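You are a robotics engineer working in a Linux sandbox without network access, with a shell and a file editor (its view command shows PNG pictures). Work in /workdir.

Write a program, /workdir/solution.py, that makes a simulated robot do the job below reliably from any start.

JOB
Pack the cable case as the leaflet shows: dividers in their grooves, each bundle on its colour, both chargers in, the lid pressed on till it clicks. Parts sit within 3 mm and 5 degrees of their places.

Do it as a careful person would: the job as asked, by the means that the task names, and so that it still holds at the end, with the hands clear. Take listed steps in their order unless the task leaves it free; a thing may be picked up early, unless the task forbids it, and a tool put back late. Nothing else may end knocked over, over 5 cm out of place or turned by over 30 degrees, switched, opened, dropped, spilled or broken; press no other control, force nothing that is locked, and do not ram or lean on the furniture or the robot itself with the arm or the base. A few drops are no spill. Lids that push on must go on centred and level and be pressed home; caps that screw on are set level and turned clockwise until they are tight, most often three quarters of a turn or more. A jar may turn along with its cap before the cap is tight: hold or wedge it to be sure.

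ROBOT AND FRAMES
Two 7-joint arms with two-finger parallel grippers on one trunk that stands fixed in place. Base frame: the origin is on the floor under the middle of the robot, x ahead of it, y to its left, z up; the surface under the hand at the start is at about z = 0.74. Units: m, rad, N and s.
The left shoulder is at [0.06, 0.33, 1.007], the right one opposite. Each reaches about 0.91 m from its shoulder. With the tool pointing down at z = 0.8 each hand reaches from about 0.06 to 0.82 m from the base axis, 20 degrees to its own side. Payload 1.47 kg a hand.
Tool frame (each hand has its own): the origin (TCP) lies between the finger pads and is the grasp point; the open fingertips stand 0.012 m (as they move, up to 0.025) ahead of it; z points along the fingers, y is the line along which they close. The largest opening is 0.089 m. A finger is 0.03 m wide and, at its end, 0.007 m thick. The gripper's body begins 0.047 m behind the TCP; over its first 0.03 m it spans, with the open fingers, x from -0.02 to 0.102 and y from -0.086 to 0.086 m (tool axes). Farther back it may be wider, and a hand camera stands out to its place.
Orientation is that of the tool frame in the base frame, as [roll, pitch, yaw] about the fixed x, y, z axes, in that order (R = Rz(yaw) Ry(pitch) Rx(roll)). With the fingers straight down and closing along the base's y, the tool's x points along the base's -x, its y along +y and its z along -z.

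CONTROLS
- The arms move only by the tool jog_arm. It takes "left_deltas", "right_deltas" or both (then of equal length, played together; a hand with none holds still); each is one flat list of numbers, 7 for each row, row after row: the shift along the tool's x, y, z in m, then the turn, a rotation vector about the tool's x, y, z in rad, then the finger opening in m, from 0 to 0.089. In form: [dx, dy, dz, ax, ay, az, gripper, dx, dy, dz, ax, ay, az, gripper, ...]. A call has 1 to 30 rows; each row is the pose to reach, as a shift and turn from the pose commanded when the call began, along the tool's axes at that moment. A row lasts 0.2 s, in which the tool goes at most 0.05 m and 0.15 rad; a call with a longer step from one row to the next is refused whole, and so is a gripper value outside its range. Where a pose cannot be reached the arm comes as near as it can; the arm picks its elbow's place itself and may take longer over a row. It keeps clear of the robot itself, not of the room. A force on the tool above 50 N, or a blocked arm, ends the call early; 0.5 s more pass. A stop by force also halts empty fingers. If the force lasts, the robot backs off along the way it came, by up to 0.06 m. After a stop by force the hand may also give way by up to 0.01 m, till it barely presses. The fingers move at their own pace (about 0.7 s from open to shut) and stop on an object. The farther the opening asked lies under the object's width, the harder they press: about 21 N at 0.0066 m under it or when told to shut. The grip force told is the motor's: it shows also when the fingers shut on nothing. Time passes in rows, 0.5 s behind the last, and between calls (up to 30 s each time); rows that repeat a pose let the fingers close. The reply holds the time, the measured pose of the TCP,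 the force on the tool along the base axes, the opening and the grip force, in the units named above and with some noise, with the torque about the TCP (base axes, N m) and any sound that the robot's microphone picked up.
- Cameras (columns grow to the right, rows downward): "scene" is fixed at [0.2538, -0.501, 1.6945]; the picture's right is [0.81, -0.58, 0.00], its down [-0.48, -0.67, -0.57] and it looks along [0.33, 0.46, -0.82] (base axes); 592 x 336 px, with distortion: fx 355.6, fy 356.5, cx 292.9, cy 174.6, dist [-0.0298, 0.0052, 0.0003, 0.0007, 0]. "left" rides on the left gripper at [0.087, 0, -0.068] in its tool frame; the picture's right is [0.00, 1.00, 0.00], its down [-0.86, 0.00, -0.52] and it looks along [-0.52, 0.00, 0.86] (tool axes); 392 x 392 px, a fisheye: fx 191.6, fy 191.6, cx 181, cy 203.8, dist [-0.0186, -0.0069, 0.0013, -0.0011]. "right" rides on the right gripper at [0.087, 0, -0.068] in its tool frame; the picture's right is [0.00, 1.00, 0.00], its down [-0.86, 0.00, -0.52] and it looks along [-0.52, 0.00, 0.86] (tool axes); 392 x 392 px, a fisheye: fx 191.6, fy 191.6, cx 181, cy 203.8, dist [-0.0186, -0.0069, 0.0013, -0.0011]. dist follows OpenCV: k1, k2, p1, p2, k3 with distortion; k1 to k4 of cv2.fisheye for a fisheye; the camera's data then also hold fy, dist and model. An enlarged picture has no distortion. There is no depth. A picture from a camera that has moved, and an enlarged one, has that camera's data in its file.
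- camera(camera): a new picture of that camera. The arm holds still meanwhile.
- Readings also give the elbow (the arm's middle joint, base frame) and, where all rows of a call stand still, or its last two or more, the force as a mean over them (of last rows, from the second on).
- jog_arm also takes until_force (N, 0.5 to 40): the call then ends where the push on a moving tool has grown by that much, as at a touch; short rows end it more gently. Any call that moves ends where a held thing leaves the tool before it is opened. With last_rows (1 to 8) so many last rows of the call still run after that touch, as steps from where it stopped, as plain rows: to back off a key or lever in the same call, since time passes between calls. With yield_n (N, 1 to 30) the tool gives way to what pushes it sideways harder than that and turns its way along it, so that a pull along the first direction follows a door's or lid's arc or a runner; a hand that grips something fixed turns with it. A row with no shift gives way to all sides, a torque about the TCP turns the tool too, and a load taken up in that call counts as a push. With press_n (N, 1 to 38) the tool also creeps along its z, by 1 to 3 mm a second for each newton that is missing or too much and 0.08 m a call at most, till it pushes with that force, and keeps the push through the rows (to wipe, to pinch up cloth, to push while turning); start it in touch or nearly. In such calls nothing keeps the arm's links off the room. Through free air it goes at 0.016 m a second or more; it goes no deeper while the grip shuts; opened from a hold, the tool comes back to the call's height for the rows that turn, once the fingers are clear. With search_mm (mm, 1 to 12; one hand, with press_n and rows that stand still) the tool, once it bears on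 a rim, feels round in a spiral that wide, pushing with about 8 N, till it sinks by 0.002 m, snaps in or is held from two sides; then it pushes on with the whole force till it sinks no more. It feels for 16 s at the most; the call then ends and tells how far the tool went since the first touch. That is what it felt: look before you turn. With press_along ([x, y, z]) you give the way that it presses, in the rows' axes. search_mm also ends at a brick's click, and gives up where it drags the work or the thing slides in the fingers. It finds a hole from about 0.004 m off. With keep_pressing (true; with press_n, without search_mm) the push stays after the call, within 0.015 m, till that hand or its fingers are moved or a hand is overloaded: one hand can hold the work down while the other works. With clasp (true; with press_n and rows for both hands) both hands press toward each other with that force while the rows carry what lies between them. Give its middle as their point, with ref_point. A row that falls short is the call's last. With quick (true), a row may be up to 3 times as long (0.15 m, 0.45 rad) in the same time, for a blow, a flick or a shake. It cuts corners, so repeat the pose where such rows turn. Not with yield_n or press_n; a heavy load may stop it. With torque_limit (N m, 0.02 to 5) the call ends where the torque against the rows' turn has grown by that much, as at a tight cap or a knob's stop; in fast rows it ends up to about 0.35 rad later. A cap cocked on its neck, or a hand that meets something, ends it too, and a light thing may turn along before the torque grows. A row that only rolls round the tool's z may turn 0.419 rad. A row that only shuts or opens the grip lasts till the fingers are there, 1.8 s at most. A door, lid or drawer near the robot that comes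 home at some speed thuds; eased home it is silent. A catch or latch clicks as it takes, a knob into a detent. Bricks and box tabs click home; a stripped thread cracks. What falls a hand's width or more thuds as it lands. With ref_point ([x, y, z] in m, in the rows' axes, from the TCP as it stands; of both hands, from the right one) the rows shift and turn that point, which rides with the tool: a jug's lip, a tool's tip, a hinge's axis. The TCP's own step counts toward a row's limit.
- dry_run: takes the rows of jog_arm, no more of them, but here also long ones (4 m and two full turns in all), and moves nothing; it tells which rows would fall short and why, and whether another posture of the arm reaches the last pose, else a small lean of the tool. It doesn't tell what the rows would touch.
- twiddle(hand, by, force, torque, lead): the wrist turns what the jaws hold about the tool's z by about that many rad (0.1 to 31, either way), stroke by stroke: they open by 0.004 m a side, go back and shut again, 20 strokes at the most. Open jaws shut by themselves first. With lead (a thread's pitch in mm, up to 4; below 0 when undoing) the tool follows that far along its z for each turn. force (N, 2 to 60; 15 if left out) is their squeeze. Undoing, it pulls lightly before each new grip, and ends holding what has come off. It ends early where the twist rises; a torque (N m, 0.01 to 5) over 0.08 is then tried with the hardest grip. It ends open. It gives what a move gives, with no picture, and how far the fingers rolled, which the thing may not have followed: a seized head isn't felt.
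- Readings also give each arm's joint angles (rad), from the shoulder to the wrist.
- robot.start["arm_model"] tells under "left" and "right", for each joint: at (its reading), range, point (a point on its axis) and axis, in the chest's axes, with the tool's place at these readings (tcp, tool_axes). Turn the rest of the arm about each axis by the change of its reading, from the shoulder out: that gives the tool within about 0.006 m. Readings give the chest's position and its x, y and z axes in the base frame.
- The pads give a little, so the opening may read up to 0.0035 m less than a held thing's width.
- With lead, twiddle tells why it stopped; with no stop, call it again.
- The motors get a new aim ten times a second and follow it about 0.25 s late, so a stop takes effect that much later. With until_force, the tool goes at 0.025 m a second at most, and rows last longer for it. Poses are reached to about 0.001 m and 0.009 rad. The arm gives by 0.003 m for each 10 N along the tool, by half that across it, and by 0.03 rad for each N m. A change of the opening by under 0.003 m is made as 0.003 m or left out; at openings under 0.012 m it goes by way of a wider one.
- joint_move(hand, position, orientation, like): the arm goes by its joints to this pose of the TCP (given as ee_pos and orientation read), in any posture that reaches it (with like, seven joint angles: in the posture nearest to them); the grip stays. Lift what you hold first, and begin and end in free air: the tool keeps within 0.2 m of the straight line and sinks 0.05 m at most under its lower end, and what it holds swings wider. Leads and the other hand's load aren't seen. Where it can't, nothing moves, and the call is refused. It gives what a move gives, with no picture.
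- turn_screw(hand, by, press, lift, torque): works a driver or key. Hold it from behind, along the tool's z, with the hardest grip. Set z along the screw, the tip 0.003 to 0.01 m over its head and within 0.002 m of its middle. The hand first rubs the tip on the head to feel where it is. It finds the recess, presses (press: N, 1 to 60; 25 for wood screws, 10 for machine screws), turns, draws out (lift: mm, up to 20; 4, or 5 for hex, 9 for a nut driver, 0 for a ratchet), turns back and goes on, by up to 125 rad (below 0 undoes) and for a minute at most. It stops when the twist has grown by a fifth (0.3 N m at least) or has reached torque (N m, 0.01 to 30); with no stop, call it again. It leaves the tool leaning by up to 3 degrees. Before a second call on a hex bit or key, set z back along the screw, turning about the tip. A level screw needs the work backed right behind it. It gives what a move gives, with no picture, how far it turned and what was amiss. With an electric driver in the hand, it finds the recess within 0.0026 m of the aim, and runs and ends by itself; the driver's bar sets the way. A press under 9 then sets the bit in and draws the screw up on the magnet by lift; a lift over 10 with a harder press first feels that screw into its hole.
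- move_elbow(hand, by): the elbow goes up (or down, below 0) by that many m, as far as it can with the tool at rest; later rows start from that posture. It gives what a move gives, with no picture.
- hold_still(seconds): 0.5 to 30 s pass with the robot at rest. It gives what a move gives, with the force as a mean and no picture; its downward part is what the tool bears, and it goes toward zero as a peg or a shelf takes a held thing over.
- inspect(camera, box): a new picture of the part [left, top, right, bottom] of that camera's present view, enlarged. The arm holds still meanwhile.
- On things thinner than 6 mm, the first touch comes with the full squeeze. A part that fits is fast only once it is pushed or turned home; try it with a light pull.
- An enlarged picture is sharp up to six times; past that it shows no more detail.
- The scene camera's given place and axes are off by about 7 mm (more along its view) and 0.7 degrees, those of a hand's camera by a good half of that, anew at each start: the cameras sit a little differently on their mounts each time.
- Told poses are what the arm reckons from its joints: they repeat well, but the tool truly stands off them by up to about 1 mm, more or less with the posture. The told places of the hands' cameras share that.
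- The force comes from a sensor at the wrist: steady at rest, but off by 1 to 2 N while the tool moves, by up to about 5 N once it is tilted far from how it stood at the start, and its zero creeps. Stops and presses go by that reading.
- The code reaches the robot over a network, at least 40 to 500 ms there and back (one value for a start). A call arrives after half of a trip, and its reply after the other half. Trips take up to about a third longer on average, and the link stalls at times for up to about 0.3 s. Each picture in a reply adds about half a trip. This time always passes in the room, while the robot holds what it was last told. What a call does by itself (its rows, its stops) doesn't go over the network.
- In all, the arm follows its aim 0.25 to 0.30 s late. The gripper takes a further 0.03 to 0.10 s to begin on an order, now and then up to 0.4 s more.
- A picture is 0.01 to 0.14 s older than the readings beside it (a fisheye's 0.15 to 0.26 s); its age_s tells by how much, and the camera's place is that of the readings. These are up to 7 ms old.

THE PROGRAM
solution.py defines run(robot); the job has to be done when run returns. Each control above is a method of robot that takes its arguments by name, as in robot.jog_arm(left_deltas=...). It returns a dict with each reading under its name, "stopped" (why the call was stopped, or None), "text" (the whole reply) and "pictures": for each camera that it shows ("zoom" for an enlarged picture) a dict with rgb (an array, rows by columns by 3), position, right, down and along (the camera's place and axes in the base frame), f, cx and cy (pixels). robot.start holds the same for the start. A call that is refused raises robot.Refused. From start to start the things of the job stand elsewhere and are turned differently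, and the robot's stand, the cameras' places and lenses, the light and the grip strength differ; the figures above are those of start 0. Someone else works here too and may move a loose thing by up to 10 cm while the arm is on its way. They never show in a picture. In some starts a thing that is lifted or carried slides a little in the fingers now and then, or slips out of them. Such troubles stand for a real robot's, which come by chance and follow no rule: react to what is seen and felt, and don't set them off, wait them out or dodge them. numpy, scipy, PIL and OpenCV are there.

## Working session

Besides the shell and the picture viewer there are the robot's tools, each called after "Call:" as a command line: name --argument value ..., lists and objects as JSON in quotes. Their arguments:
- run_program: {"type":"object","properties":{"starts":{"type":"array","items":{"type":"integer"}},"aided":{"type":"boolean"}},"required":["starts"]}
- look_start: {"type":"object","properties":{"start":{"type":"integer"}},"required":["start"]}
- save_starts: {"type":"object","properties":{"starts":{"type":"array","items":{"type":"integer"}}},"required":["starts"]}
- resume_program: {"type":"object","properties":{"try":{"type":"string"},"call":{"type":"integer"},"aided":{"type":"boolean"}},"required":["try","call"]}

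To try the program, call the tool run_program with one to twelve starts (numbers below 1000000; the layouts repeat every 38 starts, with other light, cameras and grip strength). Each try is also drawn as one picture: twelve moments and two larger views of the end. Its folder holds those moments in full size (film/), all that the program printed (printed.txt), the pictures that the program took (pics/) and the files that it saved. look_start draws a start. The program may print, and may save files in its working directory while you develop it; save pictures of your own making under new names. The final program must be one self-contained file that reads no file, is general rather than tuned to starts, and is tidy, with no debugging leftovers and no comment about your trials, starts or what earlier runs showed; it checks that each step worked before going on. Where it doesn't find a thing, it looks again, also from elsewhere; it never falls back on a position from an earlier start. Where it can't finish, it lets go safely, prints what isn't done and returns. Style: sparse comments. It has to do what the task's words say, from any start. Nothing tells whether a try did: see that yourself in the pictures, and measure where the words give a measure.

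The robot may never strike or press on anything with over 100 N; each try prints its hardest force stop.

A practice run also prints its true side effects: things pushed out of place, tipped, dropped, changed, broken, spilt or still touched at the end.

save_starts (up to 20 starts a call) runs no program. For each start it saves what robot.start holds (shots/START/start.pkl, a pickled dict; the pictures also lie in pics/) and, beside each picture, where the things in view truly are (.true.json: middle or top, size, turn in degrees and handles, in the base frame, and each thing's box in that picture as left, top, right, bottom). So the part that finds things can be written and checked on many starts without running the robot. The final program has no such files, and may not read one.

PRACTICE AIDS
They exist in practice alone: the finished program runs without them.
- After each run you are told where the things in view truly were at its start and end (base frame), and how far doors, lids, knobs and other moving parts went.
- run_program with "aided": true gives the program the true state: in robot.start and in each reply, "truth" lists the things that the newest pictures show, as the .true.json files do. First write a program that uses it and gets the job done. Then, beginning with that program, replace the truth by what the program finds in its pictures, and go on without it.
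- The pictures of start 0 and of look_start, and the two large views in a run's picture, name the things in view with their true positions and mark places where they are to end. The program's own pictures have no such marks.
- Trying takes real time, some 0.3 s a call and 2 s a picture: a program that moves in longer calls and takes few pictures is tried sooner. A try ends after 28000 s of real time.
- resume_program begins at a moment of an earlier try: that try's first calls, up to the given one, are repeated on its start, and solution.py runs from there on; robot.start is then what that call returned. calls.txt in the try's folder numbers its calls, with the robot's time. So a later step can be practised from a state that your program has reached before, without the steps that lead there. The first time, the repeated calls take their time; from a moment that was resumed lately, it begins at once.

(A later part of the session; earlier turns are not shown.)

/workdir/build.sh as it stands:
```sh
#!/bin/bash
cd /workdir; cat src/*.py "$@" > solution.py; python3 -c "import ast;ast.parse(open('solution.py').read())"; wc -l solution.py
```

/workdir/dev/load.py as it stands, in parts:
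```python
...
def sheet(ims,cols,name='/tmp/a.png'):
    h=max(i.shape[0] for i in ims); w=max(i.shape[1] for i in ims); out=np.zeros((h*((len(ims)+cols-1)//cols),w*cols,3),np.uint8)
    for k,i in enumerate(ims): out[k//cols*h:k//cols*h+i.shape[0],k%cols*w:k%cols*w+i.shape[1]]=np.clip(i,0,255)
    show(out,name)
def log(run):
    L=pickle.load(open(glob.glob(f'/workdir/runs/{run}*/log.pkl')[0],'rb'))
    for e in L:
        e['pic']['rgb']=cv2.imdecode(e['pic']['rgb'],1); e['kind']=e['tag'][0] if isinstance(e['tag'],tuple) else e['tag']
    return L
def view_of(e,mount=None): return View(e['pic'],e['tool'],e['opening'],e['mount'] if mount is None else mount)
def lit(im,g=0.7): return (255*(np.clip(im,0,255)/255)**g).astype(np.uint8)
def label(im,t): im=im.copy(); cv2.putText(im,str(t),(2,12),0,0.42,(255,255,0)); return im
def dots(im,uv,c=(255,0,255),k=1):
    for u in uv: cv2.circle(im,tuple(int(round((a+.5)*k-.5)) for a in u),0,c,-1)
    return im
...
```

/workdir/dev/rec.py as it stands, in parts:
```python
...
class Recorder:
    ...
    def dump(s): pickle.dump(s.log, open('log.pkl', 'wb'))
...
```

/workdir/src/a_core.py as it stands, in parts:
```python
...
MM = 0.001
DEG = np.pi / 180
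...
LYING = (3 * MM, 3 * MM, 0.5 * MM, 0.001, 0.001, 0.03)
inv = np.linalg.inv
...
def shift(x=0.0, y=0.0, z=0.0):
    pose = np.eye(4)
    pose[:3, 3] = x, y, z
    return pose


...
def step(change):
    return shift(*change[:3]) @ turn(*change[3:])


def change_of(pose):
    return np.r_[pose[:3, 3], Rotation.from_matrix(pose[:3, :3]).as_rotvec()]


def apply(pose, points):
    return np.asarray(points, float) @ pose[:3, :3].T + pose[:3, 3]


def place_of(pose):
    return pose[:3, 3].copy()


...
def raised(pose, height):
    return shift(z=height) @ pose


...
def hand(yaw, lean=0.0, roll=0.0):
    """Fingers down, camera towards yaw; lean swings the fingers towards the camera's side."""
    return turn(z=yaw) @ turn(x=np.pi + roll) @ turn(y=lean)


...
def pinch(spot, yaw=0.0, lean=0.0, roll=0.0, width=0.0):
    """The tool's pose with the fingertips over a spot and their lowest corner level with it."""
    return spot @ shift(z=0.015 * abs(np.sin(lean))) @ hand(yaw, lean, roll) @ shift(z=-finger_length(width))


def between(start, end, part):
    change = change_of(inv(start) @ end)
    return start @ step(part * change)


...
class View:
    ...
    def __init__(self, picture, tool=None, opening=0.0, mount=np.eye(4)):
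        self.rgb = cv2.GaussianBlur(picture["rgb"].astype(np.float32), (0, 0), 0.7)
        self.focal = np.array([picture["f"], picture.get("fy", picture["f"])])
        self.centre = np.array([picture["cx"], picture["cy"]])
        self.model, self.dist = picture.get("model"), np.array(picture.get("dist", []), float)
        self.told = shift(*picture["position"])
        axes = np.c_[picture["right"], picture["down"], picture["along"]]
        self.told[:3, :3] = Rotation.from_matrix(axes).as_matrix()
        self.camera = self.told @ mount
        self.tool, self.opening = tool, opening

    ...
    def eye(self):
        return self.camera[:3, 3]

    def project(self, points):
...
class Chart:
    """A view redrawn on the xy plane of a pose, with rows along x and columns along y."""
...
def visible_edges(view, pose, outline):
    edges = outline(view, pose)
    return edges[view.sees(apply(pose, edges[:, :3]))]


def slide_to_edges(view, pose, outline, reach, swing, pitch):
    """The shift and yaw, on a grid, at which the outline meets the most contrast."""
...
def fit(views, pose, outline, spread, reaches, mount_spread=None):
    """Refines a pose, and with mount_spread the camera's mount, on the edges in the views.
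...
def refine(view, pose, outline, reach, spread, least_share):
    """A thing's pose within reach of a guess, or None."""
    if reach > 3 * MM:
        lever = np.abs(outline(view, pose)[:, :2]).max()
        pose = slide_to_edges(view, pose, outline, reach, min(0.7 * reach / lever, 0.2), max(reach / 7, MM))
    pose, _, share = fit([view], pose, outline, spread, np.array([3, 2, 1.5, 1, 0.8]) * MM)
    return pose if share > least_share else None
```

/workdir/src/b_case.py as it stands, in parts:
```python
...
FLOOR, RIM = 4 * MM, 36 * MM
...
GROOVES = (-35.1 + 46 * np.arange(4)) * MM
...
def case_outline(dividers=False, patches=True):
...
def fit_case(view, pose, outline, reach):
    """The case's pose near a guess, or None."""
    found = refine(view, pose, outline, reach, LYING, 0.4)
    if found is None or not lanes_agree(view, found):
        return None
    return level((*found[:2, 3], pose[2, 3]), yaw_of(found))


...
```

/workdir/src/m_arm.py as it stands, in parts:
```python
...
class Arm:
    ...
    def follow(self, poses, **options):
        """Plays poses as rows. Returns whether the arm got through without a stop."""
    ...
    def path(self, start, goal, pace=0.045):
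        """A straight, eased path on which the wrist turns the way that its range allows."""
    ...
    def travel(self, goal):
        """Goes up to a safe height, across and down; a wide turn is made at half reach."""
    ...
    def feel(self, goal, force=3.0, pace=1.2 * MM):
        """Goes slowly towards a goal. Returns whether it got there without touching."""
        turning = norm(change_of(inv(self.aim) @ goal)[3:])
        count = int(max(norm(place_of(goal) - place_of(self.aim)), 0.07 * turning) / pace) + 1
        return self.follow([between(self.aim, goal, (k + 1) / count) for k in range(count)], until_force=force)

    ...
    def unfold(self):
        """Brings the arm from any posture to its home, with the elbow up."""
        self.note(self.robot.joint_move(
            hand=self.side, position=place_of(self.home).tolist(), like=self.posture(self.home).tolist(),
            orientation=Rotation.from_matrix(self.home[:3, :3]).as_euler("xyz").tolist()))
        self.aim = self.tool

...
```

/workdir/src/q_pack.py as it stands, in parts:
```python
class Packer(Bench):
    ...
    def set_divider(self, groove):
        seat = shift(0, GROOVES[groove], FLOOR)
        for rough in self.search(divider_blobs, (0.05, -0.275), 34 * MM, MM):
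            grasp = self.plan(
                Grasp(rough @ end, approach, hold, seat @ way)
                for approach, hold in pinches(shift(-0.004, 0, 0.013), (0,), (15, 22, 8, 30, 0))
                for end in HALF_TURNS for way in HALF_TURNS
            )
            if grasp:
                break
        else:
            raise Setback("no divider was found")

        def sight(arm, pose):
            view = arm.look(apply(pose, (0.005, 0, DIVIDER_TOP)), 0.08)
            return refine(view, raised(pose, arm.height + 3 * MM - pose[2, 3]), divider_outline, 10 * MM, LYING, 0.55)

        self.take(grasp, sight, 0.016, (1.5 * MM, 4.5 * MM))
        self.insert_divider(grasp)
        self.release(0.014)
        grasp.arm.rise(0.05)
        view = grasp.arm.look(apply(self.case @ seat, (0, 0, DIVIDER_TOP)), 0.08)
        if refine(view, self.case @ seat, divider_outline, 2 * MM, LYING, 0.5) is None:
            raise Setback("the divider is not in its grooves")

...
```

```bash
cd /workdir && cat > dev/x1.py <<'E'
def MAIN(job, R):
    job.case = shift(0.55, 0, 0.748); arm = job.arms[1]; arm.unfold(); rng = np.random.default_rng(0)
    G = shift(0.55, 0.0, 0.90) @ hand(0.5, 0.26)
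    for k in range(0, 1): arm.follow(arm.path(arm.aim, G) + [G])
    out = []
    def go(tag, T, n=2, **kw):
        arm.follow([between(arm.aim, T, (k + 1) / n) for k in range(n)] + [T], **kw); out.append((tag, T, arm.tool))
    for k in range(16): go('x', shift(k * 0.25e-3) @ G, 1)
    for k in range(16): go('z', shift(z=k * 0.25e-3) @ G, 1)
    for k in range(14): go('yaw', shift(0.55, 0.0, 0.90) @ hand(0.5 + 0.002 * k, 0.26), 1)
    for k in range(10):
        go('away', G @ step(np.r_[rng.normal(size=3) * 0.005, rng.normal(size=3) * 0.03]), 3); go('back', G, 3)
    for k in range(10):
        go('awayT', G @ step(np.r_[rng.normal(size=3) * 0.005, 0, 0, 0]), 3); go('backT', G, 3)
    for k in range(12): go('down', shift(z=-k * 2e-3) @ G, 2, until_force=3)
    pickle.dump(out, open('q.pkl', 'wb'))
    T = shift(0.544, 0.05, 0.775) @ hand(0); arm.gap = 0; arm.travel(raised(T, 0.06)); arm.feel(raised(T, -0.01), pace=0.003); print(arm.reply['text'])
E
./build.sh dev/rec.py dev/run.py dev/x1.py
```

```text
1358 solution.py
```

Call:
run_program --starts '[0]'

```text
start 0: the program ran to its end; ended at 146 s after 102 calls; force stops 0; side effects: cc case is still touched; picture: runs/022_start0/film.png
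truly, at the start (base frame, m): case divider middle [0.51, -0.29, 0.766], turned -90.0 degrees; case divider middle [0.546, -0.29, 0.766], turned -90.0 degrees; case divider middle [0.582, -0.29, 0.766], turned -90.0 degrees; case divider middle [0.618, -0.29, 0.766], turned -90.0 degrees; cable bundle middle [0.765, 0.31, 0.761], turned -71.0 degrees; cable bundle middle [0.498, 0.37, 0.761], turned -177.0 degrees; cable bundle middle [0.653, 0.344, 0.761], turned 30.0 degrees; cable bundle middle [0.543, 0.261, 0.761], turned 106.0 degrees; cable bundle middle [0.716, 0.202, 0.761], turned 0.0 degrees; travel charger middle [0.458, -0.335, 0.759], turned 158.0 degrees; travel charger middle [0.75, -0.345, 0.759], turned 24.0 degrees; case lid middle [0.718, -0.01, 0.762], turned -90.0 degrees; cable case middle [0.544, -0.01, 0.766], turned -90.0 degrees; green work board middle [0.628, -0.01, 0.75], turned -90.0 degrees; orange t-shirt middle [0.537, -0.535, 0.767], its own corners (two of the hem, then the upper outer ends) [[0.528, -0.574, 0.746], [0.546, -0.588, 0.745], [0.628, -0.542, 0.746], [0.458, -0.631, 0.745]], the middle of its top edge [0.488, -0.531, 0.745], 25% lying open
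truly, at the end (base frame, m): case divider middle [0.51, -0.29, 0.766], turned -90.0 degrees; case divider middle [0.546, -0.29, 0.766], turned -90.0 degrees; case divider middle [0.582, -0.29, 0.766], turned -90.0 degrees; case divider middle [0.618, -0.29, 0.766], turned -90.0 degrees; cable bundle middle [0.765, 0.31, 0.761], turned -71.0 degrees; cable bundle middle [0.498, 0.37, 0.761], turned -177.0 degrees; cable bundle middle [0.653, 0.344, 0.761], turned 30.0 degrees; cable bundle middle [0.543, 0.261, 0.761], turned 106.0 degrees; cable bundle middle [0.716, 0.202, 0.761], turned 0.0 degrees; travel charger middle [0.458, -0.335, 0.759], turned 158.0 degrees; travel charger middle [0.75, -0.345, 0.759], turned 24.0 degrees; case lid middle [0.718, -0.01, 0.762], turned -90.0 degrees; cable case middle [0.545, -0.01, 0.766], turned -90.0 degrees; green work board middle [0.628, -0.01, 0.75], turned -90.0 degrees; cable case leaflet middle [0.914, 0.235, 0.873], turned -90.0 degrees; amenity leaflet middle [0.914, -0.205, 0.873], turned -90.0 degrees
clock: 146.3
left_ee_pos: [0.447, 0.1215, 1.0533]
left_orientation: [3.142, 0.0, -3.141]
left_force: [-0.1, 0.2, 0.2]
left_torque: [-0.03, -0.02, 0.0]
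left_opening: 0.0888
left_grip_force: 0.1
left_joint angles: [0.717, -0.14, -0.208, 1.943, -0.03, 1.335, -2.621]
left_elbow: [0.0752, 0.331, 1.3039]
right_ee_pos: [0.5456, 0.0504, 0.7764]
right_orientation: [-3.14, -0.003, 0.002]
right_force: [-0.1, 0.0, 0.7]
right_torque: [-0.02, 0.02, 0.0]
right_opening: 0.0
right_grip_force: 15.0
right_joint angles: [0.342, 0.766, 0.407, 1.567, -0.365, 0.88, 0.88]
right_elbow: [0.277, -0.2299, 1.1849]
right joints allow a turn about the tool's z of: [2.443, -4.189]
chest position: [-0.0, 0.0, 1.007]
chest axes: [[1.0, 0.0, 0.0], [0.0, 1.0, 0.0], [0.0, 0.0, 1.0]]
stopped in row 21 (right hand): the force on the tool changed by as much as was asked; the commanded pose now lies on the row's line, as far along as the tool got
probes
```

```bash
cd /workdir && cat > /tmp/q.py <<'E'
exec(open('/workdir/dev/load.py').read())
out=pickle.load(open('runs/022_start0/q.pkl','rb'))
G=shift(0.55,0,0.9)@hand(0.5,0.26)
for tag,T,M in out:
    if tag.startswith('away'): continue
    print(tag.ljust(6),'abs base',(place_of(M)-place_of(G))*1000,'abs tool',change_of(inv(G)@M)*1000,'err',(place_of(M)-place_of(T))*1000)
E
python3 /tmp/q.py
```

```text
x      abs base [ 1.1 -1.   1.2] abs tool [ 0.78  1.4  -1.03  2.82  2.01  2.89] err [ 1.1 -1.   1.2]
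x      abs base [ 1.1 -1.   1.3] abs tool [ 0.8   1.4  -1.13  2.82  2.01  2.89] err [ 0.85 -1.    1.3 ]
x      abs base [ 1.1 -1.   1.2] abs tool [ 0.78  1.4  -1.03  2.82  2.01  2.89] err [ 0.6 -1.   1.2]
x      abs base [ 1.7 -0.2  1.5] abs tool [ 1.73  0.99 -1.09  2.82  2.01  2.89] err [ 0.95 -0.2   1.5 ]
x      abs base [ 2.4 -0.9  1.2] abs tool [ 1.93  1.94 -0.73  2.82  2.01  2.89] err [ 1.4 -0.9  1.2]
x      abs base [ 2.3 -0.8  1.2] abs tool [ 1.89  1.8  -0.74  2.82  2.01  2.89] err [ 1.05 -0.8   1.2 ]
x      abs base [ 2.3 -0.8  1.2] abs tool [ 1.89  1.8  -0.74  2.82  2.01  2.89] err [ 0.8 -0.8  1.2]
x      abs base [ 2.3 -0.8  1.2] abs tool [ 1.89  1.8  -0.74  2.82  2.01  2.89] err [ 0.55 -0.8   1.2 ]
x      abs base [ 2.3 -0.8  1.2] abs tool [ 1.89  1.8  -0.74  2.82  2.01  2.89] err [ 0.3 -0.8  1.2]
x      abs base [ 2.3 -0.8  1.2] abs tool [ 1.89  1.8  -0.74  2.82  2.01  2.89] err [ 0.05 -0.8   1.2 ]
x      abs base [ 4.  -0.6  1.3] abs tool [ 3.45  2.44 -0.43  2.82  2.01  2.89] err [ 1.5 -0.6  1.3]
x      abs base [ 3.9 -0.6  1.3] abs tool [ 3.36  2.4  -0.45  2.82  2.01  2.89] err [ 1.15 -0.6   1.3 ]
x      abs base [ 3.9 -0.6  1.3] abs tool [ 3.36  2.4  -0.45  2.82  2.01  2.89] err [ 0.9 -0.6  1.3]
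x      abs base [ 3.9 -0.6  1.3] abs tool [ 3.36  2.4  -0.45  2.82  2.01  2.89] err [ 0.65 -0.6   1.3 ]
x      abs base [ 3.9 -0.6  1.3] abs tool [ 3.36  2.4  -0.45  2.82  2.01  2.89] err [ 0.4 -0.6  1.3]
x      abs base [ 4.8 -1.   0.2] abs tool [3.66 3.18 0.77 2.82 2.01 2.89] err [ 1.05 -1.    0.2 ]
z      abs base [ 1.4 -0.7  0.3] abs tool [ 0.94  1.29 -0.06  2.82  2.01  2.89] err [ 1.4 -0.7  0.3]
z      abs base [ 1.6 -0.7  0.4] abs tool [ 1.14  1.38 -0.11  2.82  2.01  2.89] err [ 1.6  -0.7   0.15]
z      abs base [ 1.4 -0.7  1.7] abs tool [ 1.3   1.29 -1.41  2.82  2.01  2.89] err [ 1.4 -0.7  1.2]
z      abs base [ 1.4 -0.8  1.5] abs tool [ 1.2   1.37 -1.23  2.82  2.01  2.89] err [ 1.4  -0.8   0.75]
z      abs base [ 1.4 -0.8  1.6] abs tool [ 1.23  1.37 -1.33  2.82  2.01  2.89] err [ 1.4 -0.8  0.6]
z      abs base [ 1.4 -0.8  1.6] abs tool [ 1.23  1.37 -1.33  2.82  2.01  2.89] err [ 1.4  -0.8   0.35]
z      abs base [ 1.4 -0.4  2.3] abs tool [ 1.59  1.02 -1.96  2.82  2.01  2.89] err [ 1.4 -0.4  0.8]
z      abs base [ 1.4 -0.4  2.2] abs tool [ 1.57  1.02 -1.86  2.82  2.01  2.89] err [ 1.4  -0.4   0.45]
z      abs base [ 1.4 -0.4  2.3] abs tool [ 1.59  1.02 -1.96  2.82  2.01  2.89] err [ 1.4 -0.4  0.3]
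z      abs base [ 1.4 -0.4  2.2] abs tool [ 1.57  1.02 -1.86  2.82  2.01  2.89] err [ 1.4  -0.4  -0.05]
z      abs base [ 1.4 -0.4  2.2] abs tool [ 1.57  1.02 -1.86  2.82  2.01  2.89] err [ 1.4 -0.4 -0.3]
z      abs base [ 1.2 -0.7  3.5] abs tool [ 1.59  1.19 -3.2   2.82  2.01  2.89] err [ 1.2  -0.7   0.75]
z      abs base [ 1.2 -0.7  3.3] abs tool [ 1.54  1.19 -3.    2.82  2.01  2.89] err [ 1.2 -0.7  0.3]
z      abs base [ 1.2 -0.7  3.3] abs tool [ 1.54  1.19 -3.    2.82  2.01  2.89] err [ 1.2  -0.7   0.05]
z      abs base [ 1.2 -0.7  3.3] abs tool [ 1.54  1.19 -3.    2.82  2.01  2.89] err [ 1.2 -0.7 -0.2]
z      abs base [ 1.2 -0.7  3.3] abs tool [ 1.54  1.19 -3.    2.82  2.01  2.89] err [ 1.2  -0.7  -0.45]
yaw    abs base [ 1.3 -0.8  0. ] abs tool [0.73 1.33 0.19 2.82 2.01 2.89] err [ 1.3 -0.8  0. ]
yaw    abs base [ 1.4 -0.8  0.2] abs tool [0.87 1.37 0.02 2.82 2.01 2.89] err [ 1.4 -0.8  0.2]
yaw    abs base [ 1.4 -0.8  0.1] abs tool [0.84 1.37 0.12 2.82 2.01 2.89] err [ 1.4 -0.8  0.1]
yaw    abs base [ 1.4 -0.8  0.1] abs tool [ 0.84  1.37  0.12  5.14  1.99 -5.8 ] err [ 1.4 -0.8  0.1]
yaw    abs base [ 1.4 -0.8  0.2] abs tool [ 0.87  1.37  0.02  5.14  1.99 -5.8 ] err [ 1.4 -0.8  0.2]
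yaw    abs base [ 1.4 -0.8  0.1] abs tool [ 0.84  1.37  0.12  5.14  1.99 -5.8 ] err [ 1.4 -0.8  0.1]
yaw    abs base [ 1.4 -0.8  0.1] abs tool [ 0.84  1.37  0.12  5.14  1.99 -5.8 ] err [ 1.4 -0.8  0.1]
yaw    abs base [ 1.4 -0.8  0.1] abs tool [ 0.84  1.37  0.12  5.14  1.99 -5.8 ] err [ 1.4 -0.8  0.1]
yaw    abs base [ 1.4 -0.8  0.1] abs tool [  0.84   1.37   0.12   7.46   1.97 -14.5 ] err [ 1.4 -0.8  0.1]
yaw    abs base [ 1.4 -0.9  0.1] abs tool [  0.8    1.46   0.11   7.46   1.97 -14.5 ] err [ 1.4 -0.9  0.1]
yaw    abs base [ 1.4 -0.9  0.1] abs tool [  0.8    1.46   0.11   7.46   1.97 -14.5 ] err [ 1.4 -0.9  0.1]
yaw    abs base [ 1.4 -0.9  0.1] abs tool [  0.8    1.46   0.11   7.46   1.97 -14.5 ] err [ 1.4 -0.9  0.1]
yaw    abs base [2.1 0.2 0.3] abs tool [  1.95   0.83   0.21   9.79   1.96 -23.19] err [2.1 0.2 0.3]
yaw    abs base [2.  0.1 0.2] abs tool [  1.79   0.87   0.27   9.79   1.96 -23.19] err [2.  0.1 0.2]
back   abs base [ 1.3 -0.4  0. ] abs tool [ 0.92  0.97  0.24  2.06 -1.99  5.8 ] err [ 1.3 -0.4  0. ]
back   abs base [ 1.5 -0.6  0.5] abs tool [ 1.12  1.25 -0.22 -4.89  6.99  4.84] err [ 1.5 -0.6  0.5]
back   abs base [ 1.9 -0.5  0. ] abs tool [ 1.38  1.35  0.37 -2.37  5.    2.9 ] err [ 1.9 -0.5  0. ]
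back   abs base [ 1.2 -0.3 -0.5] abs tool [0.75 0.84 0.72 4.56 3.01 3.86] err [ 1.2 -0.3 -0.5]
back   abs base [ 1.6 -0.7 -0.2] abs tool [ 0.98  1.38  0.47 -1.85  2.    0.97] err [ 1.6 -0.7 -0.2]
back   abs base [ 1.4 -0.2 -0.3] abs tool [1.02 0.85 0.58 5.08 3.01 1.92] err [ 1.4 -0.2 -0.3]
back   abs base [1.4 0.2 0.7] abs tool [ 1.46  0.5  -0.34 -0.37  6.    2.9 ] err [1.4 0.2 0.7]
back   abs base [ 1.6 -0.2  0.1] abs tool [1.29 0.94 0.24 1.52 4.01 7.72] err [ 1.6 -0.2  0.1]
back   abs base [ 0.8 -0.3 -0.3] abs tool [ 0.46  0.65  0.43  0.92  3.   -1.93] err [ 0.8 -0.3 -0.3]
back   abs base [ 1.3 -0.9  0.4] abs tool [ 0.79  1.41 -0.2   1.33  7.    0.96] err [ 1.3 -0.9  0.4]
backT  abs base [ 1.1  0.  -0.2] abs tool [0.88 0.53 0.44 1.33 7.   0.96] err [ 1.1  0.  -0.2]
backT  abs base [ 1.9 -0.4  0.5] abs tool [ 1.55  1.26 -0.1   1.33  7.    0.96] err [ 1.9 -0.4  0.5]
backT  abs base [ 1.6 -0.  -0.3] abs tool [1.28 0.77 0.65 1.33 7.   0.96] err [ 1.6 -0.  -0.3]
backT  abs base [ 1.2 -0.4 -0.4] abs tool [0.73 0.93 0.61 1.33 7.   0.96] err [ 1.2 -0.4 -0.4]
backT  abs base [ 1.3 -0.7  0.1] abs tool [0.8  1.24 0.11 1.33 7.   0.96] err [ 1.3 -0.7  0.1]
backT  abs base [ 1.7 -0.4 -0.2] abs tool [1.21 1.17 0.53 1.33 7.   0.96] err [ 1.7 -0.4 -0.2]
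backT  abs base [ 1.8 -0.5 -0.2] abs tool [1.24 1.3  0.54 1.33 7.   0.96] err [ 1.8 -0.5 -0.2]
backT  abs base [ 1.2 -0.6 -0.3] abs tool [0.66 1.1  0.49 1.33 7.   0.96] err [ 1.2 -0.6 -0.3]
backT  abs base [ 1.4 -1.   0.1] abs tool [0.75 1.55 0.1  1.33 7.   0.96] err [ 1.4 -1.   0.1]
backT  abs base [ 1.8 -0.3  0.3] abs tool [1.46 1.13 0.08 1.33 4.   0.96] err [ 1.8 -0.3  0.3]
down   abs base [ 1.8 -0.2  0.2] abs tool [1.49 1.04 0.19 0.82 4.   2.89] err [ 1.8 -0.2  0.2]
down   abs base [ 2.  -0.1 -2.1] abs tool [1.11 1.05 2.47 0.82 4.   2.89] err [ 2.  -0.1 -0.1]
down   abs base [ 1.1 -0.9 -4. ] abs tool [-0.51  1.32  4.    0.82  4.    2.89] err [ 1.1 -0.9  0. ]
down   abs base [ 1.5 -0.6 -5.8] abs tool [-0.5   1.25  5.87  0.82  4.    2.89] err [ 1.5 -0.6  0.2]
down   abs base [ 1.4 -0.6 -7.9] abs tool [-1.12  1.2   7.88  0.82  4.    2.89] err [ 1.4 -0.6  0.1]
down   abs base [ 1.7 -0.6 -9.9] abs tool [-1.38  1.34  9.88  0.82  4.    2.89] err [ 1.7 -0.6  0.1]
down   abs base [  1.8  -0.4 -11.6] abs tool [-1.64  1.21 11.57  0.82  4.    2.89] err [ 1.8 -0.4  0.4]
down   abs base [  1.9  -0.3 -13.8] abs tool [-2.08  1.17 13.73  0.82  4.    2.89] err [ 1.9 -0.3  0.2]
down   abs base [  2.2  -0.1 -15.5] abs tool [-2.17  1.14 15.46  0.82  4.    2.89] err [ 2.2 -0.1  0.5]
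down   abs base [  1.8  -0.4 -18. ] abs tool [-3.29  1.21 17.75  0.82  4.    2.89] err [ 1.8 -0.4  0. ]
down   abs base [  2.   -0.1 -19.9] abs tool [-3.47  1.05 19.67  0.82  4.    2.89] err [ 2.  -0.1  0.1]
down   abs base [  1.6  -1.  -21.8] abs tool [-4.71  1.64 21.31  0.82  4.    2.89] err [ 1.6 -1.   0.2]
```

```bash
cd /workdir && tail -22 runs/021_start6/trace.txt | cut -c1-200; cat > /tmp/v.py <<'E'
exec(open('/workdir/dev/load.py').read())
ims=[]
L=log('021_start6')
for e in L[-4:]: ims.append(label(lit(e['pic']['rgb']),(e['n'],e['stack'][-3:-1])))
for r in ('021_start5','021_start14'):
    L=[e for e in log(r) if 'lower_bundle' in e['stack']]
    for e in L[:4]: ims.append(label(lit(e['pic']['rgb']),(e['n'],e['stack'][-3:-1])))
sheet(ims,4)
E
python3 /tmp/v.py; sed -e 's/the force on the tool changed by as much as was asked.*/TOUCH/' runs/021_start14/trace.txt | awk '$1>=136 && $1<=166 || /in tool/' | tail -n +60 | head -60| cut -c1-190
```

```text
22 t60.1 ['calibrate', 'travel', 'move'] right [-71.8  48.9 149.7] F[0.2, 0.3, 0.6] op0.0 g14.4  
24 t65.9 ['calibrate', 'travel', 'move'] right [-25.4 -16.8 150.4] F[-0.2, 0.0, 0.4] op0.0 g13.6  
25 t67.1 ['calibrate', 'travel', 'move'] right [-25.3 -16.8 150.6] F[-0.1, -0.1, 0.4] op0.0 g14.1  
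27 t72.8 ['calibrate', 'travel', 'move'] right [-24.8 -16.5 150.4] F[0.0, 0.1, 0.3] op0.0 g14.7  
29 t78.6 ['calibrate', 'travel', 'move'] right [-24.8 -17.  150. ] F[0.0, 0.1, 0.3] op0.0 g14.9  
30 t79.7 ['calibrate', 'travel', 'move'] right [-24.8 -16.9 150.3] F[0.0, 0.0, 0.3] op0.0 g14.5  
32 t85.4 ['calibrate', 'travel', 'move'] right [ 20.6 -82.4 149.9] F[-0.1, -0.1, 0.4] op0.0 g14.4  
33 t86.6 ['calibrate', 'travel', 'move'] right [ 20.6 -82.3 149.8] F[0.2, -0.1, 0.4] op0.0 g14.3  
35 t89.9 ['calibrate', 'travel', 'move'] right [ -0.7 -29.1  73.2] F[0.0, 0.1, 0.2] op0.0 g13.6  
36 t92.7 ['prepare', 'calibrate', 'feel'] right [  0.1 -30.2  41.7] F[-0.2, 0.0, 0.3] op0.0 g14.2  
37 t96.4 ['prepare', 'calibrate', 'feel'] right [ -0.  -30.1  28.5] F[-0.1, 0.2, 1.0] op0.0 g13.8 stopped in row 14 (right hand): the force on the tool changed by as much as was asked; the commanded p
38 t98.6 ['calibrate', 'rise', 'move'] right [ -0.2 -29.7  79.2] F[0.0, -0.1, 0.0] op0.0 g14.4  
39 t102.1 ['inspect', 'travel', 'move'] right [ -17.2 -286.7  187.1] F[0.1, 0.1, 0.5] op0.0 g13.9  
41 t107.5 ['take', 'travel', 'move'] right [ -35.5 -291.7   84.2] F[-0.2, 0.5, 0.0] op0.016 g0.0  
43 t109.5 ['set_divider', 'take', 'move'] right [ -34.  -292.5   69.5] F[-0.1, 0.2, 0.3] op0.016 g0.1  
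44 t112.7 ['set_divider', 'take', 'feel'] right [ -33.5 -292.3   44.2] F[0.1, -0.1, 0.3] op0.016 g0.1  
45 t114.0 ['set_divider', 'take', 'grip'] right [ -34.2 -292.3   44.2] F[-2.9, 0.0, 0.9] op0.0029 g19.5  
46 t116.4 ['set_divider', 'take', 'move'] right [ -33.9 -292.5   89.3] F[-0.2, 0.2, 0.1] op0.0029 g20.6  
      case divider in tool [ 6.4  0.3 27.3] yaw -90.0 tilt 0
47 t121.4 ['hover', 'travel', 'move'] right [ -8.2 102.7  94.5] F[-0.1, -0.1, 0.0] op0.0029 g20.1  
      case divider in tool [ 6.8  0.1 27.7] yaw -180.0 tilt 4
50 t126.7 ['recover', 'travel', 'move'] right [ -28.6 -222.2  117.9] F[-0.5, -0.1, 0.1] op0.0 g18.2 stopped in row 15 (right hand): the held thing left the tool; the commanded pose is now the measured
      cable bundle in tool [28.8 -3.1 55.7] yaw 0.0 tilt 0
148 t278.0 ['hover', 'travel', 'move'] left [-53.3  30.3  96.6] F[-0.2, -0.8, -0.1] op0.011 g28.1  
      cable bundle in tool [28.7 -2.7 56.8] yaw 1.0 tilt 0
150 t279.5 ['hover', 'travel', 'move'] left [-53.4  30.9  96.3] F[-0.1, -0.8, -0.3] op0.011 g27.6  
      cable bundle in tool [29.  -2.7 56.5] yaw 1.0 tilt 0
153 t281.6 ['lay_bundle', 'lower_bundle', 'move'] left [-69.2 -58.8  90.5] F[-0.2, -0.6, -0.2] op0.011 g28.6  
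      cable bundle in tool [28.6 -3.5 56.7] yaw -1.0 tilt 1
154 t282.8 ['counted', 'probe', 'move'] left [-69.  -58.1  86.7] F[0.2, -0.6, -0.1] op0.011 g28.0  
      cable bundle in tool [28.9 -2.8 55.9] yaw -1.0 tilt 1
155 t287.4 ['counted', 'probe', 'feel'] left [-68.5 -58.4  65.9] F[-0.1, -0.6, 0.0] op0.011 g27.7 stopped in row 20 (left hand): TOUCH
      cable bundle in tool [29.2 -3.1 56.4] yaw -1.0 tilt 1
156 t289.4 ['counted', 'probe', 'move'] left [-68.7 -58.1  86.8] F[-0.2, -0.6, -0.6] op0.011 g27.7  
      cable bundle in tool [29.4 -2.8 56.4] yaw -1.0 tilt 1
157 t294.0 ['counted', 'probe', 'feel'] left [-67.6 -58.   66.1] F[0.0, -0.5, -0.2] op0.011 g27.9 stopped in row 20 (left hand): TOUCH
      cable bundle in tool [29.2 -2.7 56.6] yaw -1.0 tilt 1
158 t295.9 ['counted', 'probe', 'move'] left [-68.5 -57.4  87. ] F[0.1, -0.9, -0.5] op0.011 g27.6  
      cable bundle in tool [29.5 -3.  56.3] yaw -1.0 tilt 0
159 t300.8 ['counted', 'probe', 'feel'] left [-68.3 -58.2  66. ] F[0.0, -0.4, 0.4] op0.011 g27.7 stopped in row 21 (left hand): TOUCH
      cable bundle in tool [29.4 -2.8 56.2] yaw -1.0 tilt 0
160 t302.6 ['counted', 'probe', 'move'] left [-68.6 -58.6  87.1] F[0.0, -1.1, -0.4] op0.011 g27.8  
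      cable bundle in tool [28.3 -3.3 56.1] yaw -1.0 tilt 1
161 t307.4 ['counted', 'probe', 'feel'] left [-68.  -58.8  65.9] F[0.0, -0.8, -0.1] op0.011 g27.8 stopped in row 20 (left hand): TOUCH
      cable bundle in tool [28.8 -2.5 56.1] yaw -1.0 tilt 0
162 t309.4 ['counted', 'probe', 'move'] left [-68.9 -59.1  86.6] F[0.1, -0.8, -0.6] op0.011 g27.7  
      cable bundle in tool [28.3 -2.8 56.7] yaw -1.0 tilt 0
163 t312.9 ['recover', 'travel', 'move'] left [115.4 204.2  76.9] F[0.1, -0.5, -0.4] op0.011 g28.3  
164 t316.6 ['MAIN', 'recover', 'feel'] left [115.4 204.4  47.7] F[0.5, -0.9, 0.2] op0.011 g27.9  
165 t317.7 ['MAIN', 'recover', 'grip'] left [115.5 204.6  46.4] F[0.0, -0.7, -0.2] op0.0213 g0.0  
166 t320.0 ['recover', 'rise', 'move'] left [115.3 203.9 117.5] F[0.2, -0.9, -0.3] op0.0213 g0.0  
      cable bundle in tool [28.8 -2.5 54.7] yaw -2.0 tilt 0
      cable bundle in tool [28.1 -3.  55.7] yaw 1.0 tilt 1
      cable bundle in tool [29.2 -3.6 56.4] yaw -3.0 tilt 1
      cable bundle in tool [28.1 -3.1 56.9] yaw 1.0 tilt 1
      cable bundle in tool [28.  -2.8 56.6] yaw -2.0 tilt 1
      cable bundle in tool [29.  -3.  56.2] yaw -2.0 tilt 1
      cable bundle in tool [29.1 -3.2 56.5] yaw -2.0 tilt 1
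      cable bundle in tool [28.6 -2.9 56.7] yaw -2.0 tilt 1
      cable bundle in tool [28.9 -2.5 56.4] yaw -2.0 tilt 1
      cable bundle in tool [28.9 -3.1 56.9] yaw -2.0 tilt 1
      cable bundle in tool [28.6 -2.9 56.9] yaw -2.0 tilt 1
      cable bundle in tool [28.1 -3.1 56.3] yaw -1.0 tilt 1
      cable bundle in tool [28.6 -3.3 57. ] yaw -1.0 tilt 1
      cable bundle in tool [28.  -3.2 57. ] yaw -2.0 tilt 1
      cable bundle in tool [28.  -2.8 57.1] yaw -3.0 tilt 0
      cable bundle in tool [28.1 -2.8 57.3] yaw 0.0 tilt 1
```

View /tmp/a.png

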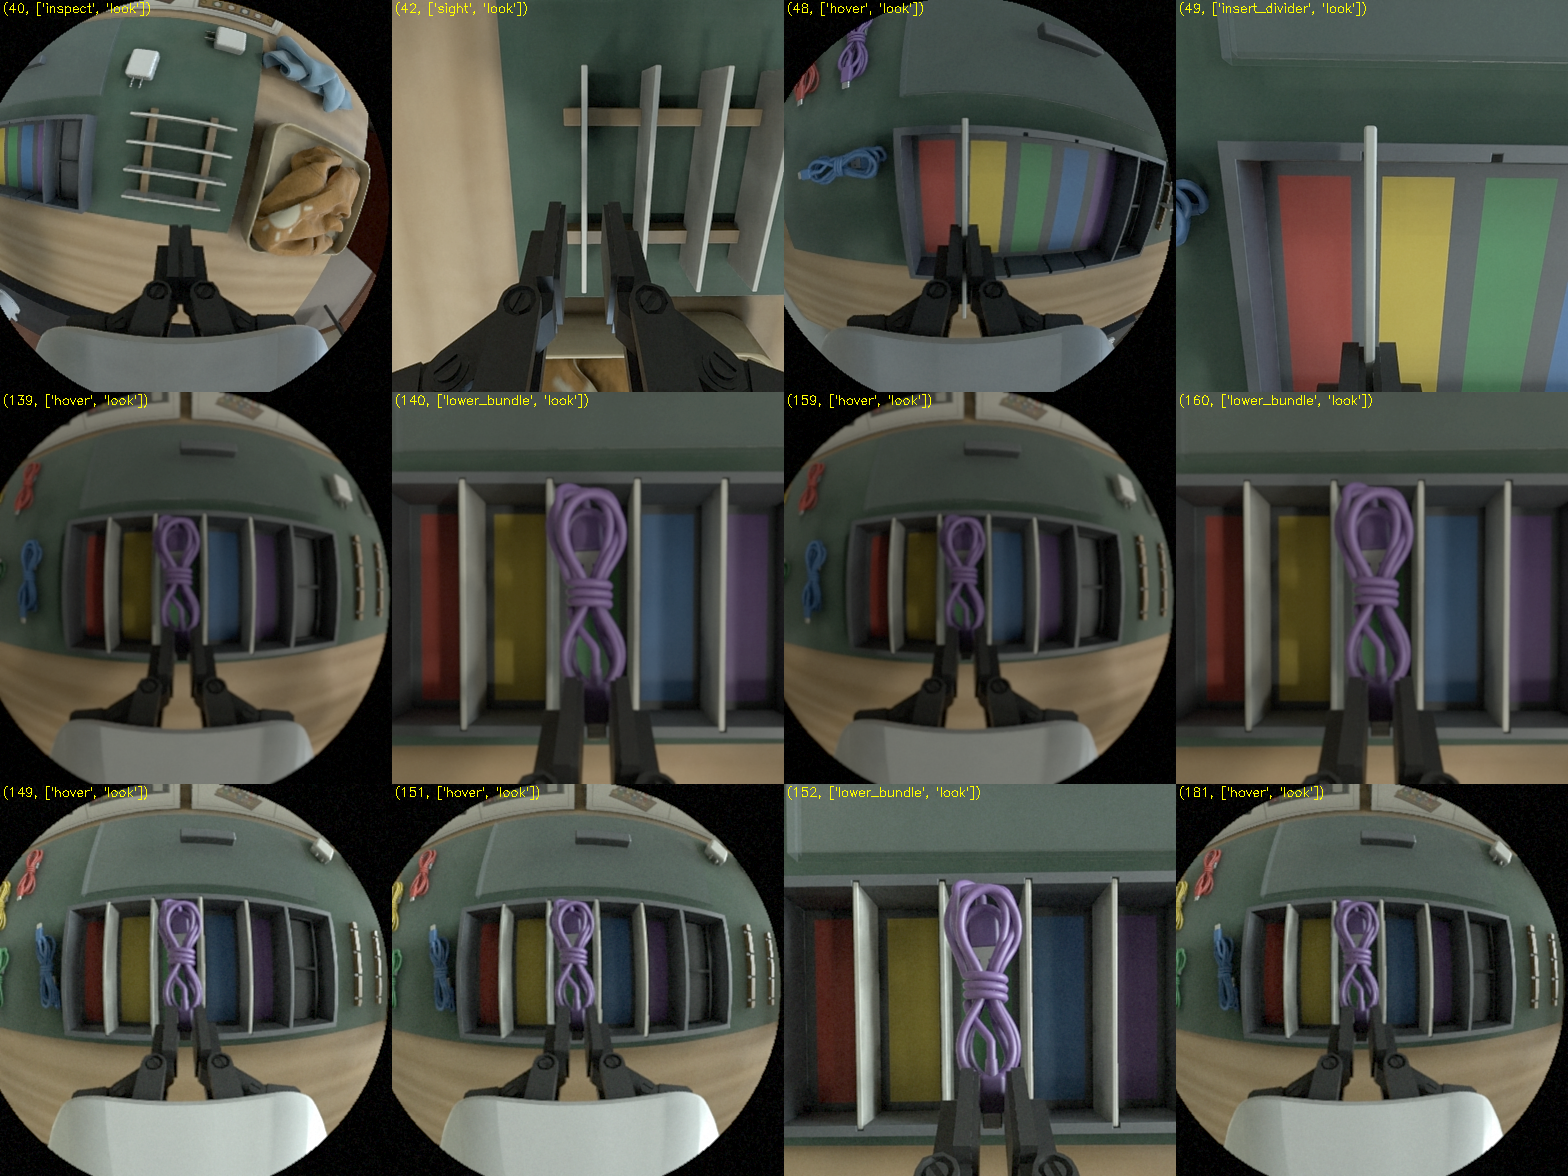

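```bash
cd /workdir && cat > /tmp/v.py <<'E'
exec(open('/workdir/dev/load.py').read())
ims=[]
for r in ('021_start0','021_start5','021_start14'):
    L=log(r)
    for i,e in enumerate(L):
        if e['stack'][-3:-1]==['set_divider','look']:
            v=view_of(e); case=fit_case(v,e['case'],case_outline(True),6*MM)
            if case is None: print('nocase'); continue
            g=np.argmin(np.abs(GROOVES-apply(inv(case),place_of(e['tool']))[1]))
            d=refine(v,case@shift(0,GROOVES[g],FLOOR),divider_outline,2*MM,LYING,0.3)
            print(r,e['n'],g,'case moved',change_of(inv(e['case'])@case)*1000,'div in case',None if d is None else change_of(inv(case@shift(0,GROOVES[g],FLOOR))@d)*1000)
    for i,e in enumerate(L):
        if e['stack'][-3:-1]==['insert_divider','look']:
            v=view_of(e); case=fit_case(v,e['case'],case_outline(True),3*MM)
            print('  zoom vs wide case',e['n'],None if case is None else change_of(inv(e['case'])@case)*1000)
E
python3 /tmp/v.py
```

```text
021_start0 58 3 case moved [-0.58 -0.14  0.    0.    0.   -0.73] div in case [-0.18  0.31 -0.01 -0.   -0.03 -3.79]
021_start0 192 2 case moved [ 0.19  0.07  0.    0.    0.   -3.26] div in case [-0.12  0.52  0.05 -0.   -0.02 -0.44]
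021_start0 212 1 case moved [-0.46  0.27  0.    0.    0.    0.65] div in case [-0.07  0.44  0.02 -0.   -0.03  0.82]
  zoom vs wide case 49 [-0.56 -0.41  0.    0.    0.   -0.91]
  zoom vs wide case 69 [-0.52 -0.2   0.    0.    0.   -0.9 ]
  zoom vs wide case 107 [-0.45 -0.45  0.    0.    0.   -1.85]
  zoom vs wide case 145 [-0.56 -0.39  0.    0.    0.   -0.9 ]
  zoom vs wide case 183 [-0.49 -0.14  0.    0.    0.   -1.28]
  zoom vs wide case 203 [-0.4  -0.31  0.    0.    0.   -0.81]
  zoom vs wide case 223 [-0.13 -1.1   0.    0.    0.    2.38]
  zoom vs wide case 261 [-0.54 -0.76  0.    0.    0.   -1.14]
  zoom vs wide case 299 [-0.32 -0.6   0.    0.    0.   -0.81]
  zoom vs wide case 339 [-0.44 -0.38  0.    0.    0.   -0.62]
021_start5 58 3 case moved [ 0.53 -0.26  0.    0.    0.   -5.9 ] div in case [-1.71  0.46 -0.15  0.23 -0.    2.3 ]
021_start5 80 2 case moved [ 0.96  0.36  0.    0.    0.   -8.23] div in case [-0.12  0.45 -0.08  0.22  0.01  0.37]
021_start5 100 1 case moved [ 0.81  0.04  0.    0.    0.   -2.05] div in case [-0.2   0.14  0.13 -0.31  0.02  1.19]
021_start5 124 0 case moved [ 0.94 -0.35  0.    0.    0.    2.28] div in case [-0.4   0.5  -0.08  0.21  0.02  0.73]
  zoom vs wide case 49 [-0.44 -0.06  0.    0.    0.   -1.1 ]
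  zoom vs wide case 69 [-0.45 -0.5   0.    0.    0.   -0.96]
  zoom vs wide case 91 [-0.36 -0.56  0.    0.    0.   -0.67]
  zoom vs wide case 111 [-0.43 -0.22  0.    0.    0.   -0.61]
021_start14 62 3 case moved [-0.31 -0.22  0.    0.    0.   -1.37] div in case [-0.14  0.06  0.04 -0.   -0.02  3.16]
021_start14 86 2 case moved [ 0.32  0.15  0.    0.    0.   -2.9 ] div in case [-0.5   0.06  0.07 -0.   -0.01  4.39]
021_start14 108 1 case moved [1.27 0.36 0.   0.   0.   1.24] div in case [-0.04  0.17  0.02 -0.   -0.02 -1.58]
021_start14 134 0 case moved [1.55 0.79 0.   0.   0.   7.68] div in case [-0.4   0.02  0.06 -0.   -0.01 -0.49]
  zoom vs wide case 49 [-0.65 -0.55  0.    0.    0.   -2.11]
  zoom vs wide case 73 [-0.43 -0.8   0.    0.    0.   -1.25]
  zoom vs wide case 99 [-0.4  -0.77  0.    0.    0.   -0.4 ]
  zoom vs wide case 119 [-0.27 -0.61  0.    0.    0.   -0.79]
```

```bash
cd /workdir && cat > /tmp/v.py <<'E'
exec(open('/workdir/dev/load.py').read())
for r in ('021_start0','021_start5','021_start14','021_start6'):
    L=log(r); res={}
    for i,e in enumerate(L):
        if e['stack'][-3:-1] in (['insert_divider','look'],['lower_bundle','look']):
            for off in (0,-0.5):
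                z,w=view_of(e),view_of(L[i-1])
                z.centre=z.centre+off; w.centre=w.centre+off
                P=e['case']@shift(0.04,apply(inv(e['case']),place_of(e['tool']))[1],0.02)
                a,b=(Chart(v,P,0.035,0.035,0.25*MM).rgb.mean(2) for v in (z,w))
                a=cv2.GaussianBlur(a,(0,0),2.5)
                W=np.eye(2,3,dtype=np.float32)
                try: cv2.findTransformECC(a,b,W,cv2.MOTION_TRANSLATION); res.setdefault(off,[]).append(W[::-1,2]*0.25)
                except Exception as ex: pass
    print(r,{k:(np.mean(v,0),np.std(v,0)) for k,v in res.items()}, L[-1]['pic']['cx'],L[-1]['pic']['cy'],L[-1]['pic'].get('model'))
E
python3 /tmp/v.py
```

```text
021_start0 {0: (array([0.29, 0.48], dtype=float32), array([0.15, 0.23], dtype=float32)), -0.5: (array([0.03, 0.23], dtype=float32), array([0.15, 0.23], dtype=float32))} 206.5 293.7 None
021_start5 {0: (array([0.35, 0.36], dtype=float32), array([0.07, 0.1 ], dtype=float32)), -0.5: (array([0.12, 0.16], dtype=float32), array([0.06, 0.1 ], dtype=float32))} 202.3 234.0 None
021_start14 {0: (array([0.35, 0.24], dtype=float32), array([0.12, 0.1 ], dtype=float32)), -0.5: (array([0.1 , 0.02], dtype=float32), array([0.12, 0.1 ], dtype=float32))} 201.1 254.6 None
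021_start6 {0: (array([0.43, 0.37], dtype=float32), array([0., 0.], dtype=float32)), -0.5: (array([0.21, 0.17], dtype=float32), array([0., 0.], dtype=float32))} 194.3 302.3 None
```

```bash
cd /workdir && sed -i 's/self.centre = np.array(\[picture\["cx"\], picture\["cy"\]\])/self.centre = np.array([picture["cx"], picture["cy"]]) - 0.5/' src/a_core.py && cat > /tmp/v.py <<'E'
exec(open('/workdir/dev/load.py').read())
ims=[]
hold=pinch(shift(-0.004,0,0.013),0,15*DEG)
for r in ('021_start6','021_start0','021_start5','021_start14'):
    L=log(r)
    for i,e in enumerate(L):
        if e['stack'][-3:-1]==['insert_divider','look']:
            v=view_of(e); v.centre=v.centre+0.5; c=e['tool']@inv(hold)
            for reach in (2,8):
                p,_,share=fit([v],c if reach==2 else slide_to_edges(v,c,divider_outline,8*MM,0,MM),divider_outline,(3 * MM, MM, 0.3 * MM, 0.002, 0.003, 0.01),np.array([3,2,1.5,1,.8])*MM)
                print(r,e['n'],reach,change_of(inv(c)@p)*1000,round(share,2))
            if len(ims)<6:
                im=cv2.resize(lit(e['pic']['rgb']),None,fx=2,fy=2); dots(im,v.project(apply(c,visible_edges(v,c,divider_outline)[:,:3])),k=2); ims.append(im[150:,250:550])
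            if r!='021_start6' and i>30: break
sheet(ims,6)
E
python3 /tmp/v.py
```

```text
021_start6 49 2 [-1.02  0.13 -0.01  0.36  0.06 14.82] 0.34
021_start6 49 8 [ 2.74 -2.8  -0.02 -0.15  0.05  0.47] 0.65
021_start0 49 2 [-0.86  1.63 -0.01 -0.2   0.02  3.26] 0.59
021_start0 49 8 [-3.    1.68 -0.    0.04  0.09  2.21] 0.6
021_start0 69 2 [-0.34  1.55 -0.01 -0.19  0.01  3.1 ] 0.53
021_start0 69 8 [-2.82  1.59 -0.    0.05  0.07  2.25] 0.55
021_start0 107 2 [-1.05  1.75 -0.01 -0.22 -0.01  3.09] 0.52
021_start0 107 8 [-3.86  1.83 -0.    0.02  0.04  1.43] 0.55
021_start0 145 2 [ 0.68  1.54 -0.01 -0.19  0.03  2.81] 0.51
021_start0 145 8 [-2.1   1.57 -0.   -0.07  0.04  2.02] 0.53
021_start0 183 2 [-1.21  1.08 -0.01 -0.13 -0.01  2.98] 0.53
021_start0 183 8 [-2.83  1.12 -0.   -0.01  0.02  2.35] 0.53
021_start0 203 2 [-0.7   1.11 -0.01 -0.14 -0.    2.41] 0.52
021_start0 203 8 [-2.71  1.13 -0.   -0.02  0.03  1.83] 0.55
021_start5 49 2 [-0.2   1.44 -0.01  0.31  0.03  2.23] 0.65
021_start5 49 8 [-0.2   1.51 -0.01  0.15  0.03  1.02] 0.65
021_start5 69 2 [-0.76  1.16 -0.02  0.62  0.08  7.37] 0.92
021_start5 69 8 [-0.77  1.36 -0.02  0.53  0.1   4.25] 0.76
021_start5 91 2 [-1.35  1.23 -0.01  0.11  0.02  3.77] 0.66
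021_start5 91 8 [-1.36  1.3  -0.    0.01  0.07  2.58] 0.66
021_start5 111 2 [-0.52  1.17 -0.01  0.12  0.04  2.34] 0.65
021_start5 111 8 [-0.53  1.22 -0.01  0.06  0.07  1.35] 0.65
021_start14 49 2 [ 0.18 -1.73 -0.01  0.21  0.04  1.8 ] 0.78
021_start14 49 8 [-0.77 -1.78 -0.01 -0.03  0.05  2.64] 0.8
021_start14 73 2 [-0.42 -2.29 -0.01  0.28  0.05  0.94] 0.81
021_start14 73 8 [-4.99 -2.39 -0.01 -0.08  0.06  2.72] 0.79
021_start14 99 2 [-0.7  -1.71 -0.01  0.21  0.02  0.96] 0.78
021_start14 99 8 [-0.72 -1.77 -0.01 -0.03  0.05  2.06] 0.79
021_start14 119 2 [-1.03 -2.29  0.    0.28 -0.02  0.99] 0.84
021_start14 119 8 [-5.   -2.38 -0.   -0.08  0.01  2.5 ] 0.85
```

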